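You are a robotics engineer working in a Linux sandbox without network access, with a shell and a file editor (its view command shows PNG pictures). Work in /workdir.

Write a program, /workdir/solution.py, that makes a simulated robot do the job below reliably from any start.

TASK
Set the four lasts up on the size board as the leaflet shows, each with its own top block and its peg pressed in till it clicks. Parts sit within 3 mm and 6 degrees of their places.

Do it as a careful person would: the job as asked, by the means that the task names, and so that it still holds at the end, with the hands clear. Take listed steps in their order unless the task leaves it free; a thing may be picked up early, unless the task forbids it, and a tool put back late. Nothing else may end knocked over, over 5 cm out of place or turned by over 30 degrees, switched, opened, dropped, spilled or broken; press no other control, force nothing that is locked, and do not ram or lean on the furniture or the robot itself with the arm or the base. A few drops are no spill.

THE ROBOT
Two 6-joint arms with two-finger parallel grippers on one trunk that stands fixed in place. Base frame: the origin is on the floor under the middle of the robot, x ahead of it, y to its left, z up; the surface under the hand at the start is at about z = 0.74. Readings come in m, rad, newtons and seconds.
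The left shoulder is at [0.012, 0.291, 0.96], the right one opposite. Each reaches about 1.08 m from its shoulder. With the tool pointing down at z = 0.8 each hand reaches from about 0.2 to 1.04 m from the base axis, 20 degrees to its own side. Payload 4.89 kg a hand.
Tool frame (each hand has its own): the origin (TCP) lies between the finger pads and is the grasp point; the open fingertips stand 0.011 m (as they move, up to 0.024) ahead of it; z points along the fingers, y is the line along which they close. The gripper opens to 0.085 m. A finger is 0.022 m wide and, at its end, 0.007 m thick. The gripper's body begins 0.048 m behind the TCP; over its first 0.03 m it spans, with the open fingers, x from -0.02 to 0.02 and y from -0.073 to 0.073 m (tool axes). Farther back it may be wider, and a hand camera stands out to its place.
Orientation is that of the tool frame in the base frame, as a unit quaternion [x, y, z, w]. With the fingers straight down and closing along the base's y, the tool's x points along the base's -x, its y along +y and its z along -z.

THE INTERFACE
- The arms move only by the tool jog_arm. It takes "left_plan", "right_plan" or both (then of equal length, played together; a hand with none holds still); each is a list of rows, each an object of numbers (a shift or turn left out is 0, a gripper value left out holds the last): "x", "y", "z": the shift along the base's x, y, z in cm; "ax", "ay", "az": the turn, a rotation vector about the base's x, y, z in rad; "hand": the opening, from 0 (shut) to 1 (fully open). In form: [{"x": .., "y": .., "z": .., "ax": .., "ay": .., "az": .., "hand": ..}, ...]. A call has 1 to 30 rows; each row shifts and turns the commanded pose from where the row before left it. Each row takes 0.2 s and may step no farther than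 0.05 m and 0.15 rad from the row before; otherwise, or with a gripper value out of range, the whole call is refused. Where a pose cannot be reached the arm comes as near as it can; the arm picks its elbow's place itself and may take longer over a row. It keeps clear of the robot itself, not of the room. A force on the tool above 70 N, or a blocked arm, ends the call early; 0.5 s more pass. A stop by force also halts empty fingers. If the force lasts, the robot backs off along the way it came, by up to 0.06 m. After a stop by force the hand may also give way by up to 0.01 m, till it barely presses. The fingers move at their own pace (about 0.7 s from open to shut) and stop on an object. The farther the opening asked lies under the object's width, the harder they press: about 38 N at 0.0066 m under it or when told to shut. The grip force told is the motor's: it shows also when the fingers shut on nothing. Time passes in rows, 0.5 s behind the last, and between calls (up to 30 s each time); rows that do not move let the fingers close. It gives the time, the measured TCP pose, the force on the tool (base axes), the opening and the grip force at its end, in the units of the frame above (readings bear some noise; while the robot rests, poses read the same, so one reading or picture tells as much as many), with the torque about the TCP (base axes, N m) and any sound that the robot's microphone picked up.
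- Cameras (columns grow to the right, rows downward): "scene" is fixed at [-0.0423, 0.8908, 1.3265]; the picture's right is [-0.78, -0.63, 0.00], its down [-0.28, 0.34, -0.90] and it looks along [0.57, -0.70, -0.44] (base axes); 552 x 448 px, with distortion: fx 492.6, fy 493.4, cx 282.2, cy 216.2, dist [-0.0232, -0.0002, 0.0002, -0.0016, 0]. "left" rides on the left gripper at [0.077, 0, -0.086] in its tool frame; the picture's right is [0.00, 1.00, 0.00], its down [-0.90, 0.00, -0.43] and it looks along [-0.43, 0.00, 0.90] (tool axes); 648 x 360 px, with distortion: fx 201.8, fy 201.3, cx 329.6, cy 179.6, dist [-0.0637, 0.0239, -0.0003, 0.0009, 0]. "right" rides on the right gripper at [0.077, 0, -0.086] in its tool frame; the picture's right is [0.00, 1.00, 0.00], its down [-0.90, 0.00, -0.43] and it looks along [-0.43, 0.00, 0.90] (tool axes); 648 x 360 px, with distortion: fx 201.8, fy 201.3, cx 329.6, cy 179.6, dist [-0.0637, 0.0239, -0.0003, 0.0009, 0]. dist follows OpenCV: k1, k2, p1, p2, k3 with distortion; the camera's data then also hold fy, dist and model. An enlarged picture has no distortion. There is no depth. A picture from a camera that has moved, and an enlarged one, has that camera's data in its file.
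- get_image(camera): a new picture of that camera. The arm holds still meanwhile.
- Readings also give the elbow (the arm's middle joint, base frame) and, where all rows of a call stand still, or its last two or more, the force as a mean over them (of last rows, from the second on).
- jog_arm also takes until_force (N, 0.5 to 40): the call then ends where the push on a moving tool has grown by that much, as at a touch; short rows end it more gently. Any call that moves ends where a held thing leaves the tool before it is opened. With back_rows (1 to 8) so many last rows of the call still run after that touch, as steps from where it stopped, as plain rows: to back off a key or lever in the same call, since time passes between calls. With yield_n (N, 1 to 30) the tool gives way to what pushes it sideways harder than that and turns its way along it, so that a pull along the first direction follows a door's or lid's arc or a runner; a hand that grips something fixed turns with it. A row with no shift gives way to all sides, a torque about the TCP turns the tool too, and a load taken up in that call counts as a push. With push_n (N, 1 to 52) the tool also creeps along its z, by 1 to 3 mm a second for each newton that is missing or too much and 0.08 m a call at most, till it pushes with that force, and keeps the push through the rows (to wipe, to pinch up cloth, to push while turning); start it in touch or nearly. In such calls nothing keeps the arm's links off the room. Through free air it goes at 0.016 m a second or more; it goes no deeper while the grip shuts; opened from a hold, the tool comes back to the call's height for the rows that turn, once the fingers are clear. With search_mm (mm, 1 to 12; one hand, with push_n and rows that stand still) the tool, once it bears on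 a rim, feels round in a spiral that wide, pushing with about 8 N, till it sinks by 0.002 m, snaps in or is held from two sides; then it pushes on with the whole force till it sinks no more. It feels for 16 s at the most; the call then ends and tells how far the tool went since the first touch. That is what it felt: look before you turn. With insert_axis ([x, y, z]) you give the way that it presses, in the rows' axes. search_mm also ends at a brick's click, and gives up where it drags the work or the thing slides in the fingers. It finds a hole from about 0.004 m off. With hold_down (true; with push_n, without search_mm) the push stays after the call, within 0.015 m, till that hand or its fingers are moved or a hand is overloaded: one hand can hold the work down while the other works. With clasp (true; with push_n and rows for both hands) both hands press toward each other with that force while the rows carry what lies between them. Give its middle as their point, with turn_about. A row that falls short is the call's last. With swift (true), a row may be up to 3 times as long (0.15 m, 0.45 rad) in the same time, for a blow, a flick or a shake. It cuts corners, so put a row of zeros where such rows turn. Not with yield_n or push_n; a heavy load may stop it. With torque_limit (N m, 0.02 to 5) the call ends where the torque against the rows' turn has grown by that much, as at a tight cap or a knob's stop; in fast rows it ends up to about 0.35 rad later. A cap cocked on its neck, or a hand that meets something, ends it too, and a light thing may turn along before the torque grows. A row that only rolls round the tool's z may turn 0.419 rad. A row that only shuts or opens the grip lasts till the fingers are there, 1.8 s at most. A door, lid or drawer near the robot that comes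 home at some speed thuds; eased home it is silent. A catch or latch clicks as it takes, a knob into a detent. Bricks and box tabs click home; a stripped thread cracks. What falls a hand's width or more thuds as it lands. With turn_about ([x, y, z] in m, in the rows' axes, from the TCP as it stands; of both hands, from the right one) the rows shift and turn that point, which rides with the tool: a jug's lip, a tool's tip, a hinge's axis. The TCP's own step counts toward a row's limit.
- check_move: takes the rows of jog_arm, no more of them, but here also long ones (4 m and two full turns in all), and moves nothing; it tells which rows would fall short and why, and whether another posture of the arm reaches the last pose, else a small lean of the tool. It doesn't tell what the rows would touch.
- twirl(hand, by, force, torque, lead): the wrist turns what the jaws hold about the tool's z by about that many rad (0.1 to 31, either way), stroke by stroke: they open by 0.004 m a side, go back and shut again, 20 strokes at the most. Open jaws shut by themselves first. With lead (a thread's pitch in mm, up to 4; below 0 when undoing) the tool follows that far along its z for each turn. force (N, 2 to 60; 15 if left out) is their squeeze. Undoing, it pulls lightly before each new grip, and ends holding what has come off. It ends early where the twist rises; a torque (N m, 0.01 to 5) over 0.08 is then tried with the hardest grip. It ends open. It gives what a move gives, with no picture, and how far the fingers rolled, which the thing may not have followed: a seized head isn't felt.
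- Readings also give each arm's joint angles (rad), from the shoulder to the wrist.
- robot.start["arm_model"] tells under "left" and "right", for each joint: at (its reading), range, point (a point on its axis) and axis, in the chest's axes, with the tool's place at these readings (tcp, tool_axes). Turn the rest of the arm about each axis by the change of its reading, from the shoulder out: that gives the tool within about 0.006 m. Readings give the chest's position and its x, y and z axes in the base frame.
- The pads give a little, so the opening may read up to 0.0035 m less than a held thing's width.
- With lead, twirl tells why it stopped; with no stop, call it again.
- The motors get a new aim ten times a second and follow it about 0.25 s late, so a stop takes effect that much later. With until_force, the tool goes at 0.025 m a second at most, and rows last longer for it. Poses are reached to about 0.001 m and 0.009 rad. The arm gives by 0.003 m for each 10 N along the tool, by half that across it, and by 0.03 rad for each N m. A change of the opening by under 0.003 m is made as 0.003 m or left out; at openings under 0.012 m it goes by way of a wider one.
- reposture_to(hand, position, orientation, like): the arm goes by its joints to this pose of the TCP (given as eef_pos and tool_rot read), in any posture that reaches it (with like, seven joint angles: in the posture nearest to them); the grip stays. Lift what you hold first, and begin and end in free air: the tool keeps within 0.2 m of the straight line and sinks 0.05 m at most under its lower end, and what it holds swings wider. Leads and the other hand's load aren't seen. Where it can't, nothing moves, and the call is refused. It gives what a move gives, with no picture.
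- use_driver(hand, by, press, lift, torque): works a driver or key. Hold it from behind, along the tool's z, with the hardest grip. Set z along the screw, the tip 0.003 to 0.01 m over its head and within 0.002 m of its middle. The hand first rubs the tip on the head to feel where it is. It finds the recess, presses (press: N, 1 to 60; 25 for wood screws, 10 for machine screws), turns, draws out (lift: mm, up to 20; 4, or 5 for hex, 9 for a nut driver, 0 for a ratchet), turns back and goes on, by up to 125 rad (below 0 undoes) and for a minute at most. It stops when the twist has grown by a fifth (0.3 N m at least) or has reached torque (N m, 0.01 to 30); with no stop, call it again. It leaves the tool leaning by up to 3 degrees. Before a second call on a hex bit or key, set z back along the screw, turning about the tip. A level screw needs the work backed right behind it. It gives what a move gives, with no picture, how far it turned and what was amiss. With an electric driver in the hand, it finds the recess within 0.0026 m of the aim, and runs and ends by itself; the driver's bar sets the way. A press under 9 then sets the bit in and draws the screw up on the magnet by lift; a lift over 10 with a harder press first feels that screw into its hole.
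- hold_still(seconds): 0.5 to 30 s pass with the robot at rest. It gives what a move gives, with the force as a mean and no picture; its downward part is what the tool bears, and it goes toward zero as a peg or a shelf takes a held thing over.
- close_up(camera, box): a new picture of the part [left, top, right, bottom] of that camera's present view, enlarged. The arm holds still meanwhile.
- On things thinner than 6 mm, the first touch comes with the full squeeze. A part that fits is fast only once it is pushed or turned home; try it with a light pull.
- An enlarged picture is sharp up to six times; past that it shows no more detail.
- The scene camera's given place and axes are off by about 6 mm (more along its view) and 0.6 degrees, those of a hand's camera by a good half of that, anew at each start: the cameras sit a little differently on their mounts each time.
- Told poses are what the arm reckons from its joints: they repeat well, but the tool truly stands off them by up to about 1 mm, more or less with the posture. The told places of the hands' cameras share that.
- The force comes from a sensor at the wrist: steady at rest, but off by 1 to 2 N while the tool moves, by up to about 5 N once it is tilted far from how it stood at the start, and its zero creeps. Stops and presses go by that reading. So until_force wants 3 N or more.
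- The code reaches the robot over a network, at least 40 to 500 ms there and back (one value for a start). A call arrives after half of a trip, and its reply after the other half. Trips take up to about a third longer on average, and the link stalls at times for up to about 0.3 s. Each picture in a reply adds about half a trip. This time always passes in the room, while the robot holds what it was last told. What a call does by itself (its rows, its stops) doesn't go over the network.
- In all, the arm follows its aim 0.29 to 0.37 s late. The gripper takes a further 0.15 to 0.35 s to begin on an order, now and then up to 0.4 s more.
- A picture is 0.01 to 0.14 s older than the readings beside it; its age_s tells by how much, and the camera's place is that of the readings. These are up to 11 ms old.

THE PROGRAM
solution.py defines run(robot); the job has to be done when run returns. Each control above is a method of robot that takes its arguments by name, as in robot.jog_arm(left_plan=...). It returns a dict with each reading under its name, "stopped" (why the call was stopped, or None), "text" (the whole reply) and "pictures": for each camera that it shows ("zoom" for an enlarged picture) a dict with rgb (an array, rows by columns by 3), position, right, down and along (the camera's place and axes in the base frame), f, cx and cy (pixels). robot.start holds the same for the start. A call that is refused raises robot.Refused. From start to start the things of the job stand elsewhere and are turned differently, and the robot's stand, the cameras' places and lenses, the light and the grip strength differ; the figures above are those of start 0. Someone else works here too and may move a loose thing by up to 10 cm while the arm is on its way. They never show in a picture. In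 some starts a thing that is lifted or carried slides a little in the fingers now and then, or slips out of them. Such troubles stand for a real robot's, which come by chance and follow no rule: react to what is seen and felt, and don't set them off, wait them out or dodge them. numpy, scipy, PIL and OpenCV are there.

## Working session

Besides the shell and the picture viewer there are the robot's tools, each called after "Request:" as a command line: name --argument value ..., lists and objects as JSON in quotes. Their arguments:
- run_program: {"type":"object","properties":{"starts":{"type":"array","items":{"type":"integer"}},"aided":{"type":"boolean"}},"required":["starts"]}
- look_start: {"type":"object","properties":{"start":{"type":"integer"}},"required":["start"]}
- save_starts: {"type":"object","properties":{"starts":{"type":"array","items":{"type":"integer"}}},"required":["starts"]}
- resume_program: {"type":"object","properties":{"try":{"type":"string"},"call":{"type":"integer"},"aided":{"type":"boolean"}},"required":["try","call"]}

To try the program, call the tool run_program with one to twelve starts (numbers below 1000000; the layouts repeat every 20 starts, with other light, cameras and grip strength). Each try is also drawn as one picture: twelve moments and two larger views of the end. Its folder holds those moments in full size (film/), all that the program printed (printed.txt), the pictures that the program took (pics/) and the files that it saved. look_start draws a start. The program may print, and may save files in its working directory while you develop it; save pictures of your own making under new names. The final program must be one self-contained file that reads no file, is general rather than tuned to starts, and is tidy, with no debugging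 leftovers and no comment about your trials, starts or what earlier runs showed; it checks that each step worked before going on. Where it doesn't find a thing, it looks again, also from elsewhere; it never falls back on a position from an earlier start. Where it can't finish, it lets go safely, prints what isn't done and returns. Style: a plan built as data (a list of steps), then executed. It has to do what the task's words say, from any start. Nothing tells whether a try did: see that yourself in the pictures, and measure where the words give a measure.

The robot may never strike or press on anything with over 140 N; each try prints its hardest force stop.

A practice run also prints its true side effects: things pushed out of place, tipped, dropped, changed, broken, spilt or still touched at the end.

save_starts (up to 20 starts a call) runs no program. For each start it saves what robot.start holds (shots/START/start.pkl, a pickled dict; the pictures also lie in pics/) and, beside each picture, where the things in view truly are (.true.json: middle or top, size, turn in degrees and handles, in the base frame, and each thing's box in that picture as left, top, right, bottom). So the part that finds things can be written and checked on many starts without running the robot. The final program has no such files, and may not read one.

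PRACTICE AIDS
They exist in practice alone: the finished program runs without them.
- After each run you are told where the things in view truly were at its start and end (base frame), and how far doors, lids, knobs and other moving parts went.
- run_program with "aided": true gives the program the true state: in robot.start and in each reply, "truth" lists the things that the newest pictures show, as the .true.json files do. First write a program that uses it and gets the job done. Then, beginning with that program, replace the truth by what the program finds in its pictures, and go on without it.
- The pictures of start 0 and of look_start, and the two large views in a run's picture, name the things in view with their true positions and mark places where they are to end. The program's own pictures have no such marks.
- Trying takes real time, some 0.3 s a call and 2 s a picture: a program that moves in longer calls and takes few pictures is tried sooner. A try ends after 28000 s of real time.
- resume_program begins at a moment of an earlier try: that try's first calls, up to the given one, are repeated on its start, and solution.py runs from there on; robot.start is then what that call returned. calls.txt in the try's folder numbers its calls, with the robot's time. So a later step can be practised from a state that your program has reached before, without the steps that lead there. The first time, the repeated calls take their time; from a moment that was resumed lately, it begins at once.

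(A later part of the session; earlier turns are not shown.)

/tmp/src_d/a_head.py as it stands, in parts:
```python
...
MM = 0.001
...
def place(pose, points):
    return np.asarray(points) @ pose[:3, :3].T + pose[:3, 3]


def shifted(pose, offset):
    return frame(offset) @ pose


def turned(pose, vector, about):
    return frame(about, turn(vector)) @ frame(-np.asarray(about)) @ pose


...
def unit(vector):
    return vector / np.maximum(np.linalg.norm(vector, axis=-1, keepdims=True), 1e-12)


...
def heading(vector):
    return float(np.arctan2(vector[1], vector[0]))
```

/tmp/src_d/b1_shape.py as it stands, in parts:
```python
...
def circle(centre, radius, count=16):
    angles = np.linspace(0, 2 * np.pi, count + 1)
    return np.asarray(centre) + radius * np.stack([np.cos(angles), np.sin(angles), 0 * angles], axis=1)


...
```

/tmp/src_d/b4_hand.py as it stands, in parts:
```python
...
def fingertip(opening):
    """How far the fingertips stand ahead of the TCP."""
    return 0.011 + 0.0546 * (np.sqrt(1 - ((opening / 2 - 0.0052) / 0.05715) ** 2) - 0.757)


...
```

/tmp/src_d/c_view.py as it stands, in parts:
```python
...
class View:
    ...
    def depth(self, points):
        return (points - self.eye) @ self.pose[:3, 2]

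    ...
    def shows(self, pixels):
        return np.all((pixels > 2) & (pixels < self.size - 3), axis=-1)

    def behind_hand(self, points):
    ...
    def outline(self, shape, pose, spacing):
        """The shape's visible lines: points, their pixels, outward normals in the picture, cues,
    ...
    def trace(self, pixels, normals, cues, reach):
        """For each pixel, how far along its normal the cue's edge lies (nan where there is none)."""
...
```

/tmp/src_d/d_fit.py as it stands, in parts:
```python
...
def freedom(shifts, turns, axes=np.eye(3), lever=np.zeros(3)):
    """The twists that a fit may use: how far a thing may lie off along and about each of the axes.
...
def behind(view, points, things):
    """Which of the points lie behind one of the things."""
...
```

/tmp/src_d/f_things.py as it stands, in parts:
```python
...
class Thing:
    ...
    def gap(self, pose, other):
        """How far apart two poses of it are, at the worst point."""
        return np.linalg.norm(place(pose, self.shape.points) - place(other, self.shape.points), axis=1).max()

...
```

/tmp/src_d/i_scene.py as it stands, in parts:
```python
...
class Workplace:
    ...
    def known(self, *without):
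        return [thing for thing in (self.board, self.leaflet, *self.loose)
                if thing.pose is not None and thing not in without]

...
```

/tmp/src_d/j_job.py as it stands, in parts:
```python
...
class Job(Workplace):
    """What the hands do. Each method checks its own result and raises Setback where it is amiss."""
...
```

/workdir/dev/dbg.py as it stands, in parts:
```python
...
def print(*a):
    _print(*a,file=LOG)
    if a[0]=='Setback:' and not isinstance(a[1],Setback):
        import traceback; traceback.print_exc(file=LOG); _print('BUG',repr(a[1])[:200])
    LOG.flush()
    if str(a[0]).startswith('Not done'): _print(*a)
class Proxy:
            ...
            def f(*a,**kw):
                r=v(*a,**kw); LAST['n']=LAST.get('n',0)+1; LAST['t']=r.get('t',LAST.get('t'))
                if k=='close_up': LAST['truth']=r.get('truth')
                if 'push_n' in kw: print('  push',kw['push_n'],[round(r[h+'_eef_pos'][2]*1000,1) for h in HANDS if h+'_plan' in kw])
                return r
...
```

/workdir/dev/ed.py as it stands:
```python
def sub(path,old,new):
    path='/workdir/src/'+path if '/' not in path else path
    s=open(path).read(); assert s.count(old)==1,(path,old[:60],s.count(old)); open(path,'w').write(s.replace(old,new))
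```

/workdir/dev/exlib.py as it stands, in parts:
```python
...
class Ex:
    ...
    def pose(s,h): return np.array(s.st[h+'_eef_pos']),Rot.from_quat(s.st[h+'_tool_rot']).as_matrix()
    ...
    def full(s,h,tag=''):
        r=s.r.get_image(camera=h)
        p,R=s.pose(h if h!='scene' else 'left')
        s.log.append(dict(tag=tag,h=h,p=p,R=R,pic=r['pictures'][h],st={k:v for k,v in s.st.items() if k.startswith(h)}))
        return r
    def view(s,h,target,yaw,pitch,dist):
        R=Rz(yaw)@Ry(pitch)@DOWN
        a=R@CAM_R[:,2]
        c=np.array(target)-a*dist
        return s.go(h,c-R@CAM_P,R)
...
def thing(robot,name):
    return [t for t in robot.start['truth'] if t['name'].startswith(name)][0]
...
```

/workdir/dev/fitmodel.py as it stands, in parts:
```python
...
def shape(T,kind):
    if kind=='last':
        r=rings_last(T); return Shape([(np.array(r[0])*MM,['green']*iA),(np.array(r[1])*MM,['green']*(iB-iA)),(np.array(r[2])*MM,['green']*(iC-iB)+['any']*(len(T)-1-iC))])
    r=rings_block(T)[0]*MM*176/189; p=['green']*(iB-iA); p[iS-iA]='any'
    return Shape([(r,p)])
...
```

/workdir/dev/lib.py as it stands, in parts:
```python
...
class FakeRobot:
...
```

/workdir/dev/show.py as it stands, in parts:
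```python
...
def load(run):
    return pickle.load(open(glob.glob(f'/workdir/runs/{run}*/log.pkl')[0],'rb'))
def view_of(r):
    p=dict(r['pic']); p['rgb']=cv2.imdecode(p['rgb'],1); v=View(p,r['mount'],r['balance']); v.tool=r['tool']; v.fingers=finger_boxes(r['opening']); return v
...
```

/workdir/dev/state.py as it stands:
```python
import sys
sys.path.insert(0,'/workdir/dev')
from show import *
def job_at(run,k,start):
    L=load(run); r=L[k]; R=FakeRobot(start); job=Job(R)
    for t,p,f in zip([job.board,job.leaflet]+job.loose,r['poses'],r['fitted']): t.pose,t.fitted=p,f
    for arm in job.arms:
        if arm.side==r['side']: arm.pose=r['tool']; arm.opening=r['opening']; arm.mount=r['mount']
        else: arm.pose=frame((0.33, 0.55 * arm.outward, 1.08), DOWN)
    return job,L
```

```bash
cd /workdir && cat > dev/holdreplay.py <<'EOF'
import sys,re
sys.path.insert(0,'/workdir/dev')
from state import *
np.set_printoptions(suppress=True,linewidth=200)
job=Job(FakeRobot(0)); allt=[job.board,job.leaflet]+job.loose
out=[]
for d in sorted(sum((glob.glob(f'/workdir/runs/{a}_*') for a in sys.argv[1:]),[])):
    name=d.split('/')[-1]; L=load(name)
    sc={int(m[0]):(float(m[1]),float(m[2])) for m in re.findall(r'#(\d+) hold ([\d.]+)/([\d.]+)',open(d+'/dbg.txt').read())}
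    for k,r in enumerate(L):
        if k not in sc or sc[k][1]<sc[k][0]+0.1 or 'block' not in r['load']: continue
        for t,p,ft in zip(allt,r['poses'],r['fitted']): t.pose,t.fitted=p,ft
        part=[p for p in job.parts if p.name==r['load']][0]; view=view_of(r)
        expected=[x for x in r['fits'] if x[0]=='hold'][0][2]; axes=r['tool'][:3,:3]; others=job.known(part)
        pads=place(r['tool'],(fingertip(r['opening'])-7*MM)*Z)
        def refit(pose, slide, sway, play, reach):
            lever = place(pose, part.shape.centre) - pads
            twists = freedom((slide, play * MM, slide), (0.02 * play, sway, 0.04 * play), axes, lever)
            return part.refit(pose, [view], others, twists, reach)
        found=refit(expected,0.7*MM,0.015,1,2.2*MM)
        seeds = [shifted(turned(expected, angle * axes[:, 1], pads), axes @ (x, 0, z))
                     for x, z, angle in itertools.product((0, -7 * MM, 7 * MM), (0, 8 * MM), (0, -0.2, 0.2))]
        fits=[refit(s,4*MM,0.15,1,6*MM) for s in seeds]
        c=part.colour; t=[t for t in r['truth'] if t['name'].startswith(c+'-str')]
        if not t: continue
        t=t[0]; p=part.shape.points; mid=(p.min(0)+p.max(0))/2
        def err(P):
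            e=np.linalg.norm(place(P,mid)-t['centre'])*1000
            return e+0.5*abs(np.degrees(np.arccos(min(1,P[2,2])))-t['tilt'])+0.5*abs((np.degrees(heading(P[:3,0]))-t['yaw']+180)%360-180)
        row=lambda f:(f.matched,f.expected,f.seen,part.gap(f.pose,expected)/part.shape.radius,err(f.pose))
        out.append((name,k,row(found),[row(f) for f in fits]))
pickle.dump(out,open('/tmp/holds.pkl','wb'))
for n,k,a,fs in out:
    m=lambda r:r[0]/(r[1]+3)-0.25*r[3]
    b=max(fs,key=m)
    print(n,k,'tight %d/%d err %.1f'%(a[0],a[1],a[4]),' slid %d/%d err %.1f'%(b[0],b[1],b[4]),'gain %.2f'%(m(b)-m(a)),'ratio %.2f'%(b[0]/max(a[0],1)))
EOF
time python3 dev/holdreplay.py 026 027 028 032
```

```text
026_start90 46 tight 160/229 err 4.3  slid 227/229 err 0.9 gain 0.27 ratio 1.42
026_start90 55 tight 144/181 err 5.9  slid 194/200 err 2.1 gain 0.17 ratio 1.35
026_start91 77 tight 70/168 err 4.4  slid 207/216 err 1.5 gain 0.53 ratio 2.96
026_start92 51 tight 191/256 err 1.2  slid 195/229 err 4.3 gain 0.09 ratio 1.02
026_start92 52 tight 178/268 err 1.0  slid 192/226 err 7.9 gain 0.14 ratio 1.08
026_start92 63 tight 62/172 err 8.4  slid 204/214 err 1.2 gain 0.54 ratio 3.29
026_start93 39 tight 164/235 err 2.3  slid 153/191 err 12.7 gain 0.03 ratio 0.93
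026_start93 61 tight 69/186 err 7.3  slid 225/228 err 2.1 gain 0.58 ratio 3.26
026_start94 56 tight 173/262 err 1.3  slid 158/203 err 11.0 gain 0.06 ratio 0.91
026_start94 67 tight 60/170 err 6.8  slid 211/222 err 1.8 gain 0.56 ratio 3.52
026_start97 54 tight 65/183 err 6.9  slid 228/229 err 1.7 gain 0.61 ratio 3.51
026_start97 55 tight 90/189 err 4.3  slid 225/228 err 1.7 gain 0.49 ratio 2.50
027_start85 55 tight 117/187 err 0.6  slid 148/191 err 8.6 gain 0.10 ratio 1.26
027_start88 46 tight 125/198 err 6.4  slid 219/219 err 0.8 gain 0.34 ratio 1.75
027_start88 48 tight 110/190 err 7.2  slid 172/196 err 1.2 gain 0.26 ratio 1.56
027_start89 44 tight 106/233 err 8.7  slid 130/213 err 5.7 gain 0.15 ratio 1.23
027_start89 73 tight 119/161 err 1.2  slid 161/192 err 8.0 gain 0.05 ratio 1.35
027_start95 55 tight 131/190 err 2.5  slid 173/209 err 8.4 gain 0.09 ratio 1.32
027_start95 60 tight 118/183 err 1.0  slid 166/207 err 7.2 gain 0.11 ratio 1.41
027_start99 46 tight 153/228 err 6.7  slid 213/215 err 1.0 gain 0.30 ratio 1.39
028_start100 39 tight 172/248 err 1.1  slid 188/225 err 6.8 gain 0.11 ratio 1.09
028_start101 40 tight 139/208 err 0.9  slid 161/195 err 3.4 gain 0.13 ratio 1.16
028_start101 55 tight 126/170 err 1.1  slid 156/186 err 8.6 gain 0.04 ratio 1.24
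028_start102 52 tight 125/190 err 1.1  slid 156/188 err 7.7 gain 0.13 ratio 1.25
028_start102 57 tight 128/180 err 0.7  slid 184/216 err 9.0 gain 0.09 ratio 1.44
028_start104 55 tight 115/173 err 1.1  slid 144/181 err 6.0 gain 0.08 ratio 1.25
028_start105 55 tight 124/186 err 0.4  slid 165/214 err 8.0 gain 0.05 ratio 1.33
028_start106 46 tight 176/253 err 1.8  slid 199/233 err 5.5 gain 0.13 ratio 1.13
028_start106 47 tight 151/227 err 2.0  slid 166/187 err 3.9 gain 0.19 ratio 1.10
028_start106 57 tight 68/177 err 7.9  slid 199/217 err 1.1 gain 0.49 ratio 2.93
028_start106 76 tight 122/175 err 1.3  slid 161/194 err 7.5 gain 0.08 ratio 1.32
028_start107 59 tight 125/170 err 1.7  slid 180/216 err 8.6 gain 0.05 ratio 1.44
028_start108 59 tight 132/191 err 4.1  slid 176/206 err 2.9 gain 0.15 ratio 1.33
028_start109 46 tight 108/187 err 9.3  slid 172/177 err 1.8 gain 0.35 ratio 1.59
028_start109 47 tight 120/148 err 2.7  slid 142/156 err 9.2 gain 0.06 ratio 1.18
032_start110 45 tight 129/190 err 1.4  slid 151/189 err 5.3 gain 0.08 ratio 1.17
032_start110 49 tight 124/170 err 3.9  slid 168/184 err 3.3 gain 0.16 ratio 1.35
032_start110 58 tight 132/179 err 1.3  slid 158/183 err 6.8 gain 0.08 ratio 1.20
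032_start110 63 tight 134/189 err 1.9  slid 179/211 err 7.5 gain 0.09 ratio 1.34
032_start112 54 tight 195/263 err 2.1  slid 190/227 err 7.5 gain 0.06 ratio 0.97
032_start112 55 tight 149/234 err 1.5  slid 181/221 err 5.7 gain 0.15 ratio 1.21
032_start112 56 tight 169/268 err 5.6  slid 195/251 err 1.5 gain 0.12 ratio 1.15
032_start112 72 tight 84/222 err 15.8  slid 213/217 err 0.8 gain 0.53 ratio 2.54
032_start112 83 tight 44/119 err 15.4  slid 145/146 err 1.0 gain 0.54 ratio 3.30
032_start112 101 tight 91/254 err 19.7  slid 223/226 err 1.1 gain 0.52 ratio 2.45
032_start112 122 tight 122/182 err 0.7  slid 176/213 err 8.9 gain 0.10 ratio 1.44
032_start113 40 tight 161/226 err 0.4  slid 162/200 err 4.7 gain 0.07 ratio 1.01
032_start113 43 tight 99/169 err 6.9  slid 167/188 err 3.0 gain 0.29 ratio 1.69
032_start115 61 tight 116/176 err 0.9  slid 175/209 err 7.6 gain 0.12 ratio 1.51
032_start116 62 tight 65/186 err 6.0  slid 223/224 err 0.8 gain 0.62 ratio 3.43
032_start117 50 tight 128/194 err 1.4  slid 166/199 err 5.0 gain 0.13 ratio 1.30
032_start118 42 tight 146/230 err 0.8  slid 175/232 err 5.4 gain 0.09 ratio 1.20
032_start118 63 tight 123/188 err 2.1  slid 156/188 err 7.6 gain 0.12 ratio 1.27
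032_start119 52 tight 177/235 err 4.7  slid 225/226 err 1.9 gain 0.23 ratio 1.27
032_start119 63 tight 79/196 err 7.9  slid 229/235 err 1.5 gain 0.54 ratio 2.90
real	0m49.109s
user	0m48.950s
sys	0m0.211s
```

```bash
cd /workdir && cat > dev/holdshow.py <<'EOF'
import sys,re
sys.path.insert(0,'/workdir/dev')
from state import *
job=Job(FakeRobot(0)); allt=[job.board,job.leaflet]+job.loose
ims=[]
for a in sys.argv[1:]:
    name,k=a.split(':'); r=load(name)[int(k)]
    for t,p,ft in zip(allt,r['poses'],r['fitted']): t.pose,t.fitted=p,ft
    part=[p for p in job.parts if p.name==r['load']][0]; view=view_of(r)
    expected=[x for x in r['fits'] if x[0]=='hold'][0][2]; axes=r['tool'][:3,:3]; others=job.known(part)
    pads=place(r['tool'],(fingertip(r['opening'])-7*MM)*Z)
    tw=freedom((.7*MM,MM,.7*MM),(0.02,0.015,0.04),axes,place(expected,part.shape.centre)-pads)
    f=part.refit(expected,[view],others,tw,2.2*MM); pose=f.pose; shape=part.shape
    pixel = max(view.depth(place(pose, shape.centre)), 0.05) / view.f
    points, pixels, normals, cues, on_rim = view.outline(shape, pose, max(3 * pixel, shape.radius / 28))
    points = place(pose, points)
    beyond = view.eye + 3 * (points + MM * normals @ view.pose[:3, :2].T - view.eye)
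    green = [thing for thing in others if "green" in thing.shape.paints and "green" in shape.paints]
    cues = np.where(on_rim & behind(view, beyond, green), "shade", cues)
    keep = view.shows(pixels) & ~view.behind_hand(points) & ~behind(view, points, others)
    off=np.full(len(keep),np.nan); off[keep]=view.trace(pixels[keep],normals[keep],cues[keep],max(1.2*MM/pixel,2))
    im=cv2.resize(np.uint8(cv2.imdecode(r['pic']['rgb'],1))[:,164:484,::-1].copy(),None,fx=2,fy=2)
    from collections import Counter as C
    st=C()
    for p,c,o,kp in zip(pixels,cues,off,keep):
        if not kp: continue
        s='none' if np.isnan(o) else 'ok' if abs(o)*pixel<0.7*MM else 'far'; st[c,s]+=1
        col={'ok':(0,255,255),'far':(255,128,0),'none':(0,0,255) if c!='shade' else (255,0,255)}[s]
        cv2.circle(im,(int((p[0]-164)*2),int(p[1]*2)),2,col,-1)
    print(a,'%.2f'%f.score,{str(k[0])+'/'+k[1]:v for k,v in st.items()}); ims.append(im)
cv2.imwrite('/workdir/pics/a.png',np.vstack([np.hstack(ims[:2]),np.hstack(ims[2:4])]))
EOF
python3 dev/holdshow.py 032_start112:55 028_start102:52 032_start115:61 026_start92:52; sed -n '/def cue/,$p' src/c_view.py
```

```text
032_start112:55 0.63 {'green/ok': 34, 'shade/ok': 67, 'shade/far': 3, 'green/none': 69, 'green/far': 8, 'white/ok': 8, 'white/far': 9, 'shade/none': 6, 'light/ok': 36}
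028_start102:52 0.65 {'shade/ok': 77, 'shade/far': 2, 'green/far': 2, 'green/ok': 12, 'shade/none': 3, 'green/none': 61, 'light/ok': 36}
032_start115:61 0.65 {'shade/far': 5, 'shade/ok': 67, 'green/ok': 13, 'shade/none': 7, 'green/far': 2, 'green/none': 53, 'light/ok': 36}
026_start92:52 0.66 {'green/ok': 34, 'green/none': 87, 'green/far': 5, 'white/ok': 15, 'white/far': 2, 'shade/ok': 89, 'shade/none': 5, 'light/ok': 36}
    def cue(self, name):
        if not self.cues:
            r, g, b = np.moveaxis(np.log(self.rgb * self.balance + 6), 2, 0)
            light = (r + g + b) / 3
            spread = np.maximum(np.maximum(r, g), b) - np.minimum(np.minimum(r, g), b)
            self.cues = {
                "light": light * 1.5,
                "green": soft(np.minimum(g - r, g - b), 0.13, 0.2),
                "red": soft(np.minimum(r - g, r - b), 0.62, 0.25),
                "blue": soft(np.minimum(b - r, (b - g) * 1.5), 0.35, 0.25),
                "yellow": soft(g - b, 0.72, 0.25) * soft(r - g, -0.08, 0.1) * soft(g - r, -0.42, 0.1),
                "white": soft(-spread, -0.15, 0.1) * soft(light, 4.88, 0.2),
                "paper": soft(-spread, -0.19, 0.1) * soft(light, np.percentile(light[::4, ::4], 96) - 0.28, 0.1),
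                "steel": soft(-spread, -0.19, 0.1),
                "wood": soft(g - b, 0.24, 0.1) * soft(r - g, 0.05, 0.1),
            }
        return self.cues[name]

    def outline(self, shape, pose, spacing):
        """The shape's visible lines: points, their pixels, outward normals in the picture, cues,
        and whether each is on the silhouette."""
        eye = place(inverse(pose), self.eye)
        edge, fraction = shape.rim(eye, spacing)
        start, end = np.moveaxis(shape.points[shape.edges[edge]], 1, 0)
        points, tangents = start + fraction[:, None] * (end - start), unit(end - start)
        cues = shape.paints[shape.own_face[edge]]
        outward = unit(np.cross(eye - points, tangents))
        keep = shape.rimmed & ~shape.hides(eye, points - 0.7 * MM * outward + 3 * (points - eye), 0)
        points, tangents, cues, rim_count = points[keep], tangents[keep], cues[keep], keep.sum()
        if shape.marks:
            spots, along, normals, names = shape.marks
            keep = (np.einsum("ij,ij->i", normals, unit(eye - spots)) > 0.2) | ~normals.any(axis=1)
            keep &= ~shape.hides(eye, spots) & (np.linalg.norm(np.cross(along, unit(eye - spots)), axis=1) > 0.4)
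            points, tangents, cues = (np.concatenate(pair) for pair in (
                (points, spots[keep]), (tangents, along[keep]), (cues, names[keep])))
        pixels = self.project(place(pose, points))
        run = unit(self.project(place(pose, points + MM * tangents)) - pixels)
        return points, pixels, np.stack([-run[:, 1], run[:, 0]], axis=1), cues, np.arange(len(cues)) < rim_count

    def trace(self, pixels, normals, cues, reach):
        """For each pixel, how far along its normal the cue's edge lies (nan where there is none)."""
        steps = np.arange(-int(reach) - 4, int(reach) + 5)
        lines = pixels[:, None] + steps[None, :, None] * normals[:, None]
        colours = self.sample(self.rgb, lines)
        fall = np.zeros((len(pixels), len(steps) - 6))
        for name in set(cues):
            rows = cues == name
            if name in ("shade", "paper", "steel", "white", "wood"):
                logs = np.log(colours[rows] + 10)
                fall[rows] = 2.5 * np.abs(logs[:, 1:-5] + logs[:, 2:-4] - logs[:, 4:-2] - logs[:, 5:-1]).max(axis=2) / 2
                if name == "steel":    # its own edge is faint, and the edge of a glint has steel outside it, too
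                    outside = self.sample(self.cue(name), lines[rows])[:, 5:-1]
                    fall[rows] = np.minimum(1.5 * fall[rows], 1 - 0.6 * outside + 0.01 * fall[rows])
            else:
                value = self.sample(self.cue(name), lines[rows])
                fall[rows] = (value[:, :-6] + value[:, 1:-5] + value[:, 2:-4]
                              - value[:, 4:-2] - value[:, 5:-1] - value[:, 6:]) / 3
        peak = (fall[:, 1:-1] >= fall[:, :-2]) & (fall[:, 1:-1] >= fall[:, 2:])
        merit = np.minimum(fall[:, 1:-1], 1) * peak * (1 - 0.5 * (steps[4:-4] / (reach + 1)) ** 2)
        best, rows = merit.argmax(axis=1) + 4, np.arange(len(pixels))
        around = colours[rows[:, None], best[:, None] + np.arange(-3, 4)]
        change = around[:, 0] - around[:, -1]
        share = np.einsum("nkc,nc->nk", around - around[:, -1:], change) / ((change ** 2).sum(axis=1)[:, None] + 1)
        offset = steps[best] + np.clip(share, 0, 1).sum(axis=1) - 3.5
        found = (merit.max(axis=1) > 0.3) & self.shows(pixels + offset[:, None] * normals)
        return np.where(found, offset, np.nan)
```

View /workdir/pics/a.png

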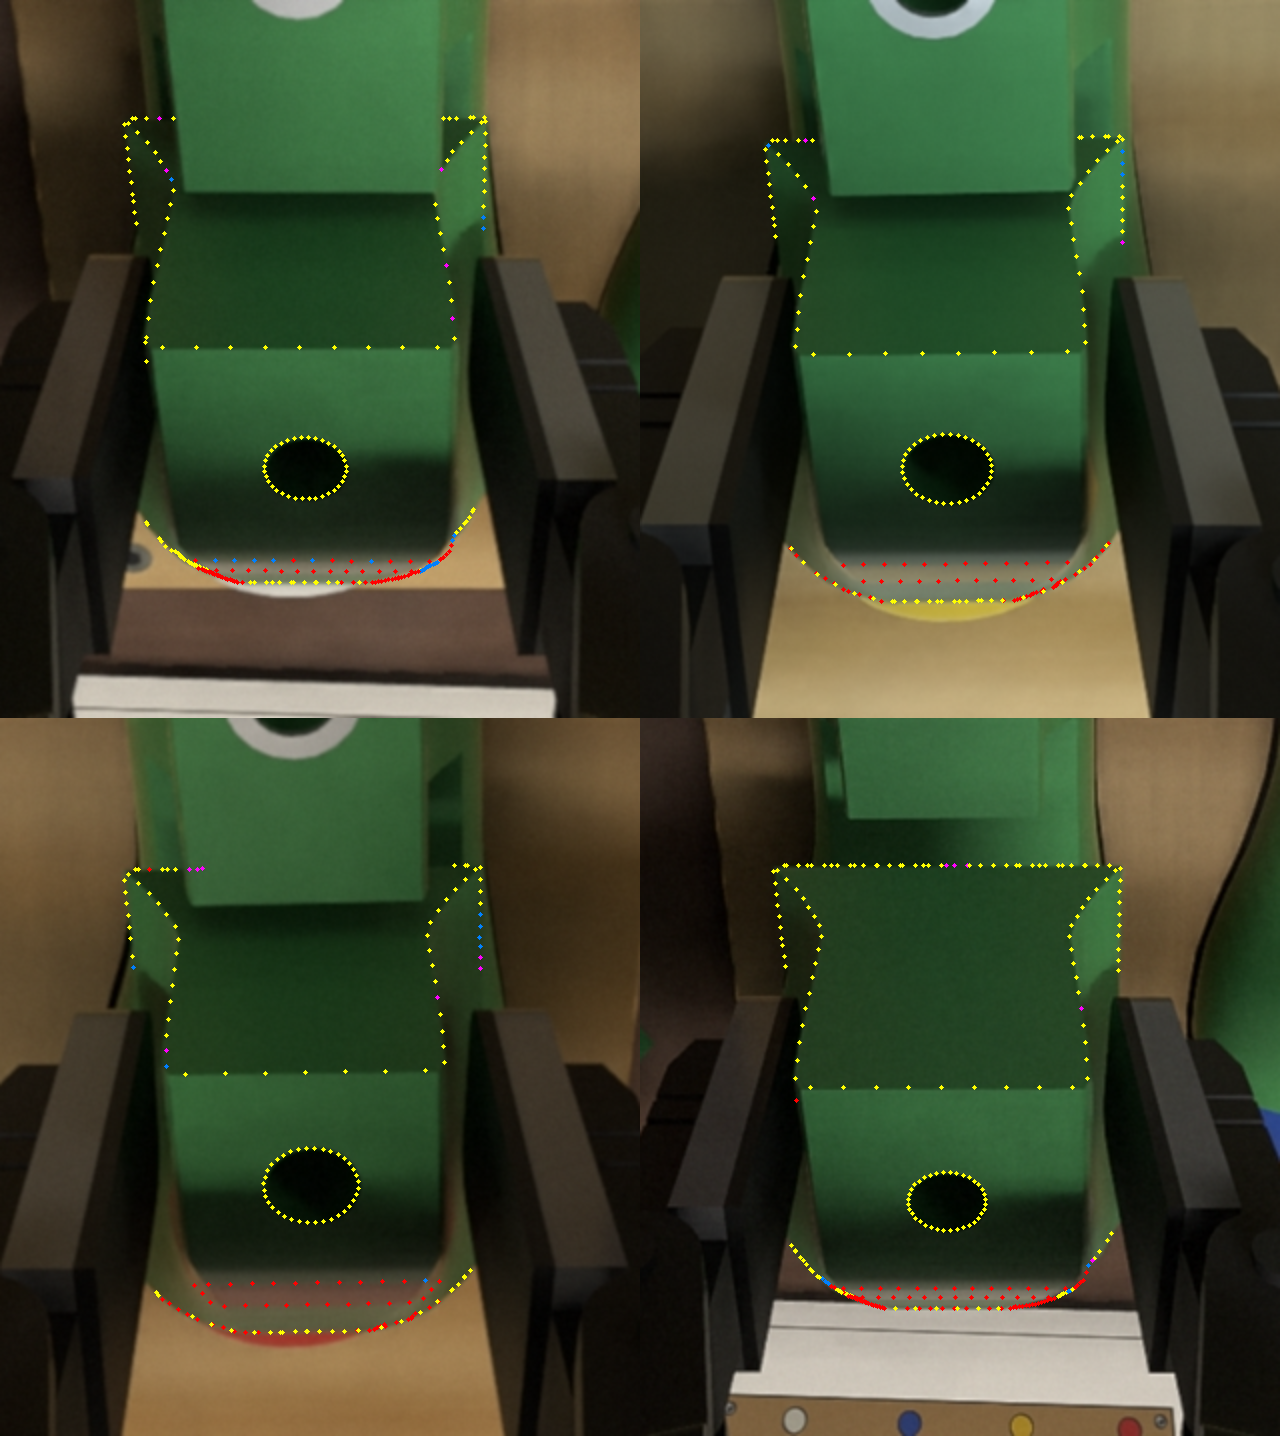

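```bash
cd /workdir && cat src/b1_shape.py; sed -n '/^def block_shapes/,/^def peg_shape/p' src/b3_parts.py
```

```text
# ---------------------------------------------------------------- shapes

class Shape:
    """A closed triangle mesh with the lines that show on it.

    lofts: (rings, paints) each; rings are closed sections of equal length, paints name
    the colour between one ring and the next. marks: (line, surface normal or zeros, cue) each;
    walking along the line, the cue is strong on the left and weak on the right.
    rimmed: whether the silhouette counts among its lines. decals: (polygon, paint) each.
    """

    def __init__(self, lofts, marks=(), rimmed=True, decals=()):
        self.rimmed, self.decals = rimmed, decals
        points, faces, paints = [], [], []
        for rings, colours in lofts:
            rings = np.asarray(rings)
            count, size = rings.shape[:2]
            index = sum(map(len, points)) + np.arange(count * size).reshape(count, size)
            points.append(rings.reshape(-1, 3))
            following = np.roll(index, -1, axis=1)
            for i, j in itertools.product(range(count - 1), range(size)):
                a, b, c, d = index[i, j], following[i, j], following[i + 1, j], index[i + 1, j]
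                faces += [(a, b, c), (a, c, d)]
                paints += 2 * [colours[i] if isinstance(colours[i], str) else colours[i][j]]
            for ring, paint in ((index[0, ::-1], colours[0]), (index[-1], colours[-1])):
                for j in range(size // 2 - 1):
                    faces += [(ring[j], ring[j + 1], ring[-j - 2]), (ring[j], ring[-j - 2], ring[-j - 1])]
                    paints += 2 * [paint]
        self.points, self.faces, self.paints = np.concatenate(points), np.array(faces), np.array(paints)
        corners = self.points[self.faces]
        self.middles = corners.mean(axis=1)
        spans = np.cross(corners[:, 1] - corners[:, 0], corners[:, 2] - corners[:, 0])
        self.normals, self.areas = unit(spans), np.linalg.norm(spans, axis=1) / 2
        owner = {(face[k], face[(k + 1) % 3]): n for n, face in enumerate(faces) for k in range(3)}
        self.edges = np.array(list(owner))
        self.own_face = np.array(list(owner.values()))
        self.far_face = np.array([owner[b, a] for a, b in owner])
        volumes = np.linalg.det(corners)
        self.centre = volumes @ corners.sum(axis=1) / (4 * volumes.sum())
        self.radius = np.linalg.norm(self.points - self.centre, axis=1).max()
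        self.marks = [np.concatenate(column) for column in zip(*(self._mark(*mark) for mark in marks))]
        self.skin, self.skin_face = self._scatter(600)

    @staticmethod
    def _mark(line, normal, cue):
        line = np.asarray(line, float)
        normals = np.broadcast_to(normal, (len(line) - 1, 3))
        return (line[1:] + line[:-1]) / 2, unit(np.diff(line, axis=0)), normals, np.full(len(normals), cue)

    def _scatter(self, count):
        """Points spread evenly over the surface, and the face of each."""
        steps = (np.arange(count) + 0.5) / count
        face = np.searchsorted(np.cumsum(self.areas), steps * self.areas.sum())
        u, v = (np.outer([0.7548777, 0.5698403], np.arange(count)) + 0.5) % 1
        weights = np.stack([1 - np.sqrt(u), np.sqrt(u) * (1 - v), np.sqrt(u) * v], axis=1)
        return np.einsum("nk,nkd->nd", weights, self.points[self.faces[face]]), face

    def painted(self, paint):
        """The polygons on it that have that paint."""
        return [*self.points[self.faces[self.paints == paint]], *(spot for spot, name in self.decals if name == paint)]

    def rim(self, eye, spacing):
        """Samples along the edges where the surface turns away from the eye: (edge, fraction)."""
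        facing = np.einsum("ij,ij->i", self.normals, eye - self.middles) > 0
        edge = np.flatnonzero(facing[self.own_face] & ~facing[self.far_face])
        ends = self.points[self.edges[edge]]
        reach = np.r_[0, np.cumsum(np.linalg.norm(ends[:, 1] - ends[:, 0], axis=1))]
        stops = np.arange(spacing / 2, reach[-1], spacing)
        k = np.searchsorted(reach, stops) - 1
        return edge[k], (stops - reach[k]) / (reach[k + 1] - reach[k])

    def hides(self, eye, points, margin=2 * MM):
        """Which of the points lie behind the shape as seen from the eye."""
        front = np.einsum("ij,ij->i", self.normals, eye - self.middles) > 0
        a, b, c = (self.points[self.faces[front, k]] - eye for k in range(3))
        rays = points - eye
        sides = [rays @ np.cross(p, q).T for p, q in ((b, a), (c, b), (a, c))]
        through = (sides[0] > 0) & (sides[1] > 0) & (sides[2] > 0)
        limit = 1 - margin / np.linalg.norm(rays, axis=1)
        nearer = np.einsum("ij,ij->i", a, self.normals[front]) > limit[:, None] * (rays @ self.normals[front].T)
        return (through & nearer).any(axis=1)

    def encloses(self, points, depth):
        """Which of the points lie deeper than that inside the shape."""
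        inside = np.linalg.norm(points - self.centre, axis=1) < self.radius
        for side in (Z, Y, -Y, X, -X):
            inside[inside] = self.hides(self.centre + side, points[inside], depth)
        return inside


def circle(centre, radius, count=16):
    angles = np.linspace(0, 2 * np.pi, count + 1)
    return np.asarray(centre) + radius * np.stack([np.cos(angles), np.sin(angles), 0 * angles], axis=1)


def section_ring(row):
    """A row of LAST_SECTIONS as a closed ring, up the left side and down the right."""
    width, height = np.reshape(row[2:], (-1, 2)).T
    y = row[1] + np.r_[width, -width[::-1]]
    return np.stack([np.full(len(y), row[0]), y, np.r_[height, height[::-1]]], axis=1)


def block_shapes(colour):
    """The block with all its lines, with those that show once it is seated, and with its peg hole alone.

    It shares its last's frame: seated, both have the same pose.
    """
    rings = last_rings(colour, NOTCH_BACK, NOTCH_FRONT, slice(3, None))
    rings[0, :, 0] += BLOCK_PLAY
    rings[-1, :, 0] -= BLOCK_PLAY
    stripe, paints = STRIPE - NOTCH_BACK, (len(rings) - 1) * ["green"]
    paints[stripe] = 2 * ["green"] + 5 * [colour] + 3 * ["green"]
    hole = circle(SCALE[colour] * (PEG_HOLE + LAST_TOP * Z), 3.7 * MM, 36)[::-1]
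    borders = paint_border(rings[stripe, 2:-2], 1) + paint_border(rings[stripe + 1, 2:-2], -1)
    return (Shape([(rings, paints)], [(hole, Z, "light")] + borders + creases(rings[0]) + creases(rings[-1])),
            Shape([(rings, paints)], [(hole[::3], Z, "light")] + borders, rimmed=False),
            Shape([(rings, paints)], [(hole, Z, "light")], rimmed=False))


def shaft_length(colour):
    return SCALE[colour] * (LAST_TOP - SEAT) + PEG_BITE


def peg_shape(colour):
```

```bash
cd /workdir && cat dev/lib.py | head -20; ls dev; python3 - <<'EOF'
import sys
sys.path.insert(0,'dev')
from ed import sub
sub('src/b1_shape.py','''        """Samples along the edges where the surface turns away from the eye: (edge, fraction)."""''','''        """Samples, evenly spaced to the eye, on the edges where the surface turns away from it: (edge, fraction)."""''')
sub('src/b1_shape.py','''        ends = self.points[self.edges[edge]]
        reach = np.r_[0, np.cumsum(np.linalg.norm(ends[:, 1] - ends[:, 0], axis=1))]
''','''        start, end = np.moveaxis(self.points[self.edges[edge]], 1, 0)
        reach = np.r_[0, np.cumsum(np.linalg.norm(np.cross(end - start, unit(start - eye)), axis=1))]
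''')
sub('src/c_view.py','unit(eye - spots)) > 0.2)','unit(eye - spots)) > 0.33)')
EOF
python3 dev/build.py; python3 dev/holdshow.py 032_start112:55 028_start102:52 032_start115:61 026_start92:52;  python3 dev/holdreplay.py 026 027 028 032 | awk '$(NF-2)>0.03'
```

```text
import glob,sys,pickle,time
sys.path.insert(0,'/workdir/dev')
from mont import mont
for _f in sorted(glob.glob('/workdir/src/*.py')): exec(compile(open(_f).read(),_f,'exec'))
np.set_printoptions(suppress=True,linewidth=200,precision=4)
def draw(view,items,gain=None,im=None):
    if im is None:
        im=view.rgb; im=np.clip(im*(gain or 110/np.median(im.max(2))*0.9),0,255).astype(np.uint8)
    for shape,pose in items:
        e=match_edges(view,shape,pose,1.5*MM)
        for p in view.outline(shape,pose,max(3*e.pixel,shape.radius/28))[1]: cv2.circle(im,(int(p[0]*8),int(p[1]*8)),6,(255,0,255),-1,cv2.LINE_AA,3)
        for p,q in zip(view.project(e.points),e.misses):
            cv2.circle(im,(int(p[0]*8),int(p[1]*8)),8,(255,0,255) if np.isnan(q) else (255,255,0) if abs(q)<max(0.7*MM,1.2*e.pixel) else (255,0,0),-1,cv2.LINE_AA,3)
    return im
import json
def start_views(s,cams=('left','right')):
    d=pickle.load(open(f'/workdir/shots/{s}/start.pkl','rb')); out=[]
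    for h in cams:
        p=dict(d['pictures'][h]); K=np.array([[p['f'],0,p['cx']],[0,p['fy'],p['cy']],[0,0,1]]); K2=np.array([[p['f']*.96,0,p['cx']],[0,p['f']*.96,p['cy']],[0,0,1]])
        p['rgb']=cv2.undistort(p['rgb'],K,np.array(p['dist']),None,K2); p['f']*=.96
aimtest.py
blockaim.py
build.py
cal0.pkl
cal0.py
cal1.pkl
cal1.py
calf.py
carve.py
colstat.py
d1.py
data0.py
dbg.py
det.py
drift.py
drop.py
ed.py
exlib.py
falltest.py
findshow.py
findtest.py
fitboard.py
fitmodel.py
handviz.py
holdplay.py
holdreplay.py
holdshow.py
holdstat.py
holdtest.py
holdtest2.py
lib.py
marks.py
model.pkl
mont.py
odd.py
orth.py
orth2.py
paintstat.py
pegdepth.py
plantest.py
poses.pkl
prep.pkl
prep.py
probe.py
seattest.py
show.py
slidstat.py
state.py
story.py
t1.py
table.txt
tilts.py
tr.py
trail.py
x1.py
x2.py
x3.py
032_start112:55 0.71 {'green/ok': 27, 'green/far': 6, 'shade/ok': 65, 'shade/far': 3, 'green/none': 39, 'white/ok': 2, 'white/far': 1, 'light/ok': 36, 'shade/none': 5}
028_start102:52 0.69 {'shade/ok': 75, 'green/far': 2, 'green/ok': 11, 'green/none': 49, 'shade/none': 4, 'light/ok': 36, 'shade/far': 1}
032_start115:61 0.67 {'shade/far': 5, 'shade/ok': 67, 'green/ok': 14, 'shade/none': 6, 'green/far': 2, 'green/none': 47, 'light/ok': 36}
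026_start92:52 0.75 {'green/ok': 30, 'green/none': 48, 'green/far': 2, 'white/ok': 3, 'white/far': 1, 'shade/ok': 89, 'shade/none': 5, 'light/ok': 36}
026_start90 46 tight 150/217 err 4.4  slid 216/218 err 0.8 gain 0.28 ratio 1.44
026_start90 55 tight 133/167 err 5.9  slid 169/173 err 2.2 gain 0.17 ratio 1.27
026_start91 77 tight 64/163 err 4.5  slid 202/209 err 1.4 gain 0.56 ratio 3.16
026_start92 63 tight 57/166 err 8.3  slid 202/211 err 1.3 gain 0.56 ratio 3.54
026_start93 61 tight 63/176 err 7.2  slid 219/221 err 2.1 gain 0.60 ratio 3.48
026_start94 67 tight 57/163 err 7.0  slid 206/215 err 1.9 gain 0.57 ratio 3.61
026_start97 54 tight 61/174 err 6.8  slid 219/221 err 1.7 gain 0.61 ratio 3.59
026_start97 55 tight 81/180 err 4.2  slid 215/218 err 1.7 gain 0.52 ratio 2.65
027_start85 55 tight 118/177 err 0.6  slid 125/158 err 8.4 gain 0.07 ratio 1.06
027_start88 46 tight 124/185 err 6.4  slid 208/209 err 1.1 gain 0.30 ratio 1.68
027_start88 48 tight 112/178 err 7.0  slid 166/182 err 1.1 gain 0.25 ratio 1.48
027_start89 44 tight 99/200 err 8.3  slid 110/186 err 6.0 gain 0.09 ratio 1.11
027_start95 60 tight 117/175 err 1.0  slid 119/156 err 6.8 gain 0.04 ratio 1.02
027_start99 46 tight 143/216 err 6.6  slid 209/211 err 1.1 gain 0.31 ratio 1.46
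028_start100 39 tight 158/203 err 1.2  slid 164/191 err 6.6 gain 0.05 ratio 1.04
028_start101 40 tight 122/165 err 0.9  slid 122/146 err 5.5 gain 0.06 ratio 1.00
028_start102 52 tight 122/174 err 1.1  slid 115/136 err 6.3 gain 0.10 ratio 0.94
028_start104 55 tight 110/165 err 1.1  slid 113/136 err 6.2 gain 0.11 ratio 1.03
028_start106 46 tight 157/199 err 1.8  slid 160/186 err 5.5 gain 0.04 ratio 1.02
028_start106 47 tight 126/173 err 2.0  slid 129/152 err 4.1 gain 0.09 ratio 1.02
028_start106 57 tight 63/168 err 7.9  slid 201/216 err 1.1 gain 0.51 ratio 3.19
028_start108 59 tight 127/181 err 4.3  slid 168/191 err 3.0 gain 0.16 ratio 1.32
028_start109 46 tight 98/172 err 9.7  slid 174/178 err 1.7 gain 0.37 ratio 1.78
032_start110 49 tight 117/160 err 3.8  slid 154/169 err 3.4 gain 0.16 ratio 1.32
032_start110 58 tight 129/169 err 1.3  slid 122/144 err 6.5 gain 0.04 ratio 0.95
032_start110 63 tight 128/177 err 1.9  slid 115/138 err 7.1 gain 0.06 ratio 0.90
032_start112 55 tight 130/179 err 1.6  slid 132/161 err 5.3 gain 0.06 ratio 1.02
032_start112 56 tight 133/217 err 4.5  slid 174/203 err 1.7 gain 0.21 ratio 1.31
032_start112 72 tight 66/186 err 14.9  slid 209/214 err 0.8 gain 0.55 ratio 3.17
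032_start112 83 tight 46/119 err 15.2  slid 142/143 err 1.4 gain 0.53 ratio 3.09
032_start112 101 tight 89/217 err 19.9  slid 217/220 err 1.0 gain 0.47 ratio 2.44
032_start113 43 tight 89/147 err 6.8  slid 154/174 err 4.3 gain 0.27 ratio 1.73
032_start115 61 tight 116/171 err 0.8  slid 117/146 err 7.3 gain 0.06 ratio 1.01
032_start116 62 tight 61/177 err 6.3  slid 213/216 err 0.7 gain 0.62 ratio 3.49
032_start117 50 tight 126/173 err 1.4  slid 118/143 err 5.2 gain 0.05 ratio 0.94
032_start118 63 tight 123/177 err 2.1  slid 111/140 err 7.1 gain 0.04 ratio 0.90
032_start119 52 tight 169/223 err 4.6  slid 216/218 err 1.9 gain 0.22 ratio 1.28
032_start119 63 tight 75/186 err 7.9  slid 221/225 err 1.5 gain 0.55 ratio 2.95
```

```bash
cd /workdir && cat > dev/regress.py <<'EOF'
import sys,re,os
sys.path.insert(0,'/workdir/dev')
from state import *
from collections import defaultdict
if os.environ.get('OLD'):
    for _f in sorted(glob.glob('/tmp/src_d/*.py')): exec(compile(open(_f).read(),_f,'exec'))
job=Job(FakeRobot(0)); allt=[job.board,job.leaflet]+job.loose; by={t.name:t for t in allt}
out={}
for d in sorted(sum((glob.glob(f'/workdir/runs/{a}_*') for a in sys.argv[2:]),[])):
    name=d.split('/')[-1]; L=load(name)
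    for k,r in enumerate(L):
        if not r['fits']: continue
        view=view_of(r)
        for who,n,p,q in r['fits']:
            for t,pp,ft in zip(allt,r['poses'],r['fitted']): t.pose,t.fitted=pp,ft
            part=by[n]
            if who=='confirm': f=part.refit(p,[view],job.known(part))
            elif who=='hold':
                axes=r['tool'][:3,:3]; pads=place(r['tool'],(fingertip(r['opening'])-7*MM)*Z)
                f=part.refit(q,[view],job.known(part),freedom((.7*MM,MM,.7*MM),(0.02,0.015,0.04),axes,place(q,part.shape.centre)-pads),2.2*MM)
            elif who=='take_aim':
                load_=by[r['load']]; load_.pose=[x for x in r['fits'] if x[0]=='hold'][0][3]
                f=part.refit(p,[view],job.known(part),freedom(1.3*MM*np.array([1,1,np.linalg.norm(r['tool'][:2,2])]),(0,0,0.01)),4*MM,load_.target)
            elif who=='seated':
                if part.base.pose is None: continue
                f=part.refit(p,[view],job.known(part),part.PLAY,3.5*MM,part.seated_shape)
            elif who=='find': f=part.refit(q,[view],job.known(part))
            out[name,k,who,n]=(f.score,f.expected,place(f.pose,part.shape.centre),f.pose)
pickle.dump(out,open(sys.argv[1],'wb'))
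EOF
(OLD=1 python3 dev/regress.py /tmp/r_old.pkl 028 032 & python3 dev/regress.py /tmp/r_new.pkl 028 032; wait); python3 - <<'EOF'
import pickle,numpy as np
from collections import defaultdict
a,b=(pickle.load(open(f'/tmp/r_{x}.pkl','rb')) for x in('old','new'))
g=defaultdict(list)
for k in a:
    g[k[2],k[3].split()[-1]].append((a[k][0],b[k][0],np.linalg.norm(a[k][2]-b[k][2])*1000,a[k][1],b[k][1]))
for k,v in sorted(g.items()):
    v=np.array(v); print(k,len(v),'p5 %.2f>%.2f med %.2f>%.2f'%(*np.percentile(v[:,:2],5,axis=0),*np.median(v[:,:2],0)),'worst drop %.2f'%(v[:,0]-v[:,1]).max(),'shift p95 %.2f max %.2f'%(np.percentile(v[:,2],95),v[:,2].max()),'n %d>%d'%tuple(np.median(v[:,3:],0)))
EOF
```

```text
('confirm', 'block') 95 p5 0.93>0.92 med 0.99>0.98 worst drop 0.01 shift p95 0.01 max 0.02 n 273>259
('confirm', 'last') 88 p5 0.86>0.86 med 0.93>0.93 worst drop 0.03 shift p95 0.18 max 12.75 n 286>254
('confirm', 'peg') 89 p5 0.86>0.81 med 0.97>0.96 worst drop 0.09 shift p95 0.07 max 0.17 n 101>78
('find', 'block') 60 p5 0.82>0.84 med 0.95>0.94 worst drop 0.02 shift p95 0.05 max 0.06 n 216>203
('find', 'last') 32 p5 0.88>0.88 med 0.93>0.93 worst drop 0.04 shift p95 0.10 max 0.13 n 284>262
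('find', 'peg') 36 p5 0.60>0.62 med 0.90>0.87 worst drop 0.09 shift p95 0.78 max 1.26 n 65>55
('hold', 'block') 284 p5 0.67>0.70 med 0.95>0.96 worst drop 0.04 shift p95 0.12 max 0.20 n 226>202
('hold', 'last') 246 p5 0.74>0.78 med 0.85>0.87 worst drop 0.05 shift p95 0.39 max 1.36 n 197>177
('hold', 'peg') 249 p5 0.83>0.75 med 0.93>0.92 worst drop 0.15 shift p95 0.17 max 0.58 n 72>51
('seated', 'block') 183 p5 0.00>0.00 med 0.88>0.88 worst drop 0.00 shift p95 0.00 max 0.00 n 39>39
('seated', 'last') 194 p5 0.08>0.09 med 0.86>0.86 worst drop 0.04 shift p95 0.47 max 3.54 n 237>212
('seated', 'peg') 173 p5 0.20>0.00 med 0.78>0.73 worst drop 0.78 shift p95 5.69 max 17.84 n 37>28
('take_aim', 'block') 160 p5 0.87>0.87 med 0.92>0.92 worst drop 0.00 shift p95 0.00 max 0.00 n 36>36
('take_aim', 'board') 160 p5 0.84>0.84 med 0.96>0.96 worst drop 0.00 shift p95 0.00 max 0.00 n 103>103
('take_aim', 'last') 191 p5 0.66>0.68 med 0.88>0.88 worst drop 0.08 shift p95 0.30 max 1.78 n 46>42
```

```bash
cd /workdir && python3 - <<'EOF'
import sys
sys.path.insert(0,'dev')
from ed import sub
sub('src/b1_shape.py','''        stops = np.arange(spacing / 2, reach[-1], spacing)
''','''        count = round(np.linalg.norm(end - start, axis=1).sum() / spacing)
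        stops = np.linspace(0, reach[-1], 2 * count + 1)[1::2]
''')
EOF
cat > dev/regcmp.py <<'EOF'
import pickle,numpy as np
from collections import defaultdict
a,b=(pickle.load(open(f'/tmp/r_{x}.pkl','rb')) for x in('old','new'))
g=defaultdict(list)
for k in a:
    g[k[2],k[3].split()[-1]].append((a[k][0],b[k][0],np.linalg.norm(a[k][2]-b[k][2])*1000,a[k][1],b[k][1]))
for k,v in sorted(g.items()):
    v=np.array(v); print(k,len(v),'p5 %.2f>%.2f med %.2f>%.2f'%(*np.percentile(v[:,:2],5,axis=0),*np.median(v[:,:2],0)),'worst drop %.2f'%(v[:,0]-v[:,1]).max(),'shift p95 %.2f max %.2f'%(np.percentile(v[:,2],95),v[:,2].max()),'n %d>%d'%tuple(np.median(v[:,3:],0)))
EOF
(python3 dev/regress.py /tmp/r_new.pkl 028 032 & python3 dev/holdreplay.py 026 027 028 032 | awk '$(NF-2)>0.05 && $(NF-2)<0.3'; wait); python3 dev/regcmp.py
```

```text
026_start90 46 tight 169/233 err 4.4  slid 234/238 err 0.9 gain 0.24 ratio 1.38
026_start90 55 tight 145/183 err 5.9  slid 188/192 err 2.1 gain 0.18 ratio 1.30
027_start85 55 tight 126/197 err 0.6  slid 151/188 err 8.5 gain 0.11 ratio 1.20
027_start88 48 tight 125/205 err 7.3  slid 196/212 err 1.2 gain 0.28 ratio 1.57
027_start95 60 tight 126/193 err 1.0  slid 144/184 err 7.0 gain 0.07 ratio 1.14
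027_start99 46 tight 164/237 err 6.7  slid 226/228 err 1.0 gain 0.28 ratio 1.38
028_start101 40 tight 149/198 err 0.9  slid 148/174 err 6.2 gain 0.06 ratio 0.99
028_start102 52 tight 137/201 err 1.1  slid 138/170 err 8.0 gain 0.08 ratio 1.01
028_start104 55 tight 123/185 err 1.1  slid 129/162 err 6.1 gain 0.08 ratio 1.05
028_start106 47 tight 144/203 err 2.0  slid 163/187 err 3.6 gain 0.14 ratio 1.13
028_start108 59 tight 151/210 err 4.2  slid 182/210 err 3.0 gain 0.13 ratio 1.21
032_start110 49 tight 127/170 err 3.8  slid 165/184 err 3.3 gain 0.13 ratio 1.30
032_start110 63 tight 142/197 err 1.9  slid 152/179 err 7.5 gain 0.07 ratio 1.07
032_start112 55 tight 152/212 err 1.5  slid 166/204 err 6.2 gain 0.06 ratio 1.09
032_start112 56 tight 160/269 err 4.5  slid 211/242 err 1.5 gain 0.25 ratio 1.32
032_start112 122 tight 132/191 err 0.7  slid 154/190 err 9.1 gain 0.06 ratio 1.17
032_start113 43 tight 111/175 err 6.8  slid 176/203 err 3.8 gain 0.22 ratio 1.59
032_start115 61 tight 122/186 err 0.9  slid 147/179 err 7.8 gain 0.11 ratio 1.20
032_start117 50 tight 141/199 err 1.4  slid 131/159 err 5.1 gain 0.07 ratio 0.93
032_start118 63 tight 132/198 err 2.1  slid 131/164 err 6.6 gain 0.08 ratio 0.99
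032_start119 52 tight 188/248 err 4.8  slid 240/242 err 1.9 gain 0.22 ratio 1.28
('confirm', 'block') 95 p5 0.93>0.92 med 0.99>0.99 worst drop 0.02 shift p95 0.02 max 0.02 n 273>292
('confirm', 'last') 88 p5 0.86>0.86 med 0.93>0.92 worst drop 0.02 shift p95 0.09 max 13.33 n 286>287
('confirm', 'peg') 89 p5 0.86>0.84 med 0.97>0.97 worst drop 0.06 shift p95 0.06 max 0.10 n 101>100
('find', 'block') 60 p5 0.82>0.84 med 0.95>0.95 worst drop 0.02 shift p95 0.06 max 0.06 n 216>219
('find', 'last') 32 p5 0.88>0.88 med 0.93>0.93 worst drop 0.05 shift p95 0.07 max 0.17 n 284>294
('find', 'peg') 36 p5 0.60>0.64 med 0.90>0.92 worst drop 0.16 shift p95 0.54 max 1.17 n 65>65
('hold', 'block') 284 p5 0.67>0.69 med 0.95>0.96 worst drop 0.04 shift p95 0.10 max 0.24 n 226>234
('hold', 'last') 246 p5 0.74>0.77 med 0.85>0.86 worst drop 0.06 shift p95 0.35 max 1.41 n 197>203
('hold', 'peg') 249 p5 0.83>0.79 med 0.93>0.93 worst drop 0.10 shift p95 0.19 max 0.37 n 72>71
('seated', 'block') 183 p5 0.00>0.00 med 0.88>0.88 worst drop 0.00 shift p95 0.00 max 0.00 n 39>39
('seated', 'last') 194 p5 0.08>0.09 med 0.86>0.86 worst drop 0.04 shift p95 0.54 max 6.77 n 237>243
('seated', 'peg') 173 p5 0.20>0.14 med 0.78>0.77 worst drop 0.52 shift p95 4.05 max 9.71 n 37>46
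('take_aim', 'block') 160 p5 0.87>0.87 med 0.92>0.92 worst drop 0.00 shift p95 0.00 max 0.00 n 36>36
('take_aim', 'board') 160 p5 0.84>0.84 med 0.96>0.96 worst drop 0.00 shift p95 0.00 max 0.00 n 103>103
('take_aim', 'last') 191 p5 0.66>0.65 med 0.88>0.88 worst drop 0.10 shift p95 0.26 max 1.67 n 46>49
```

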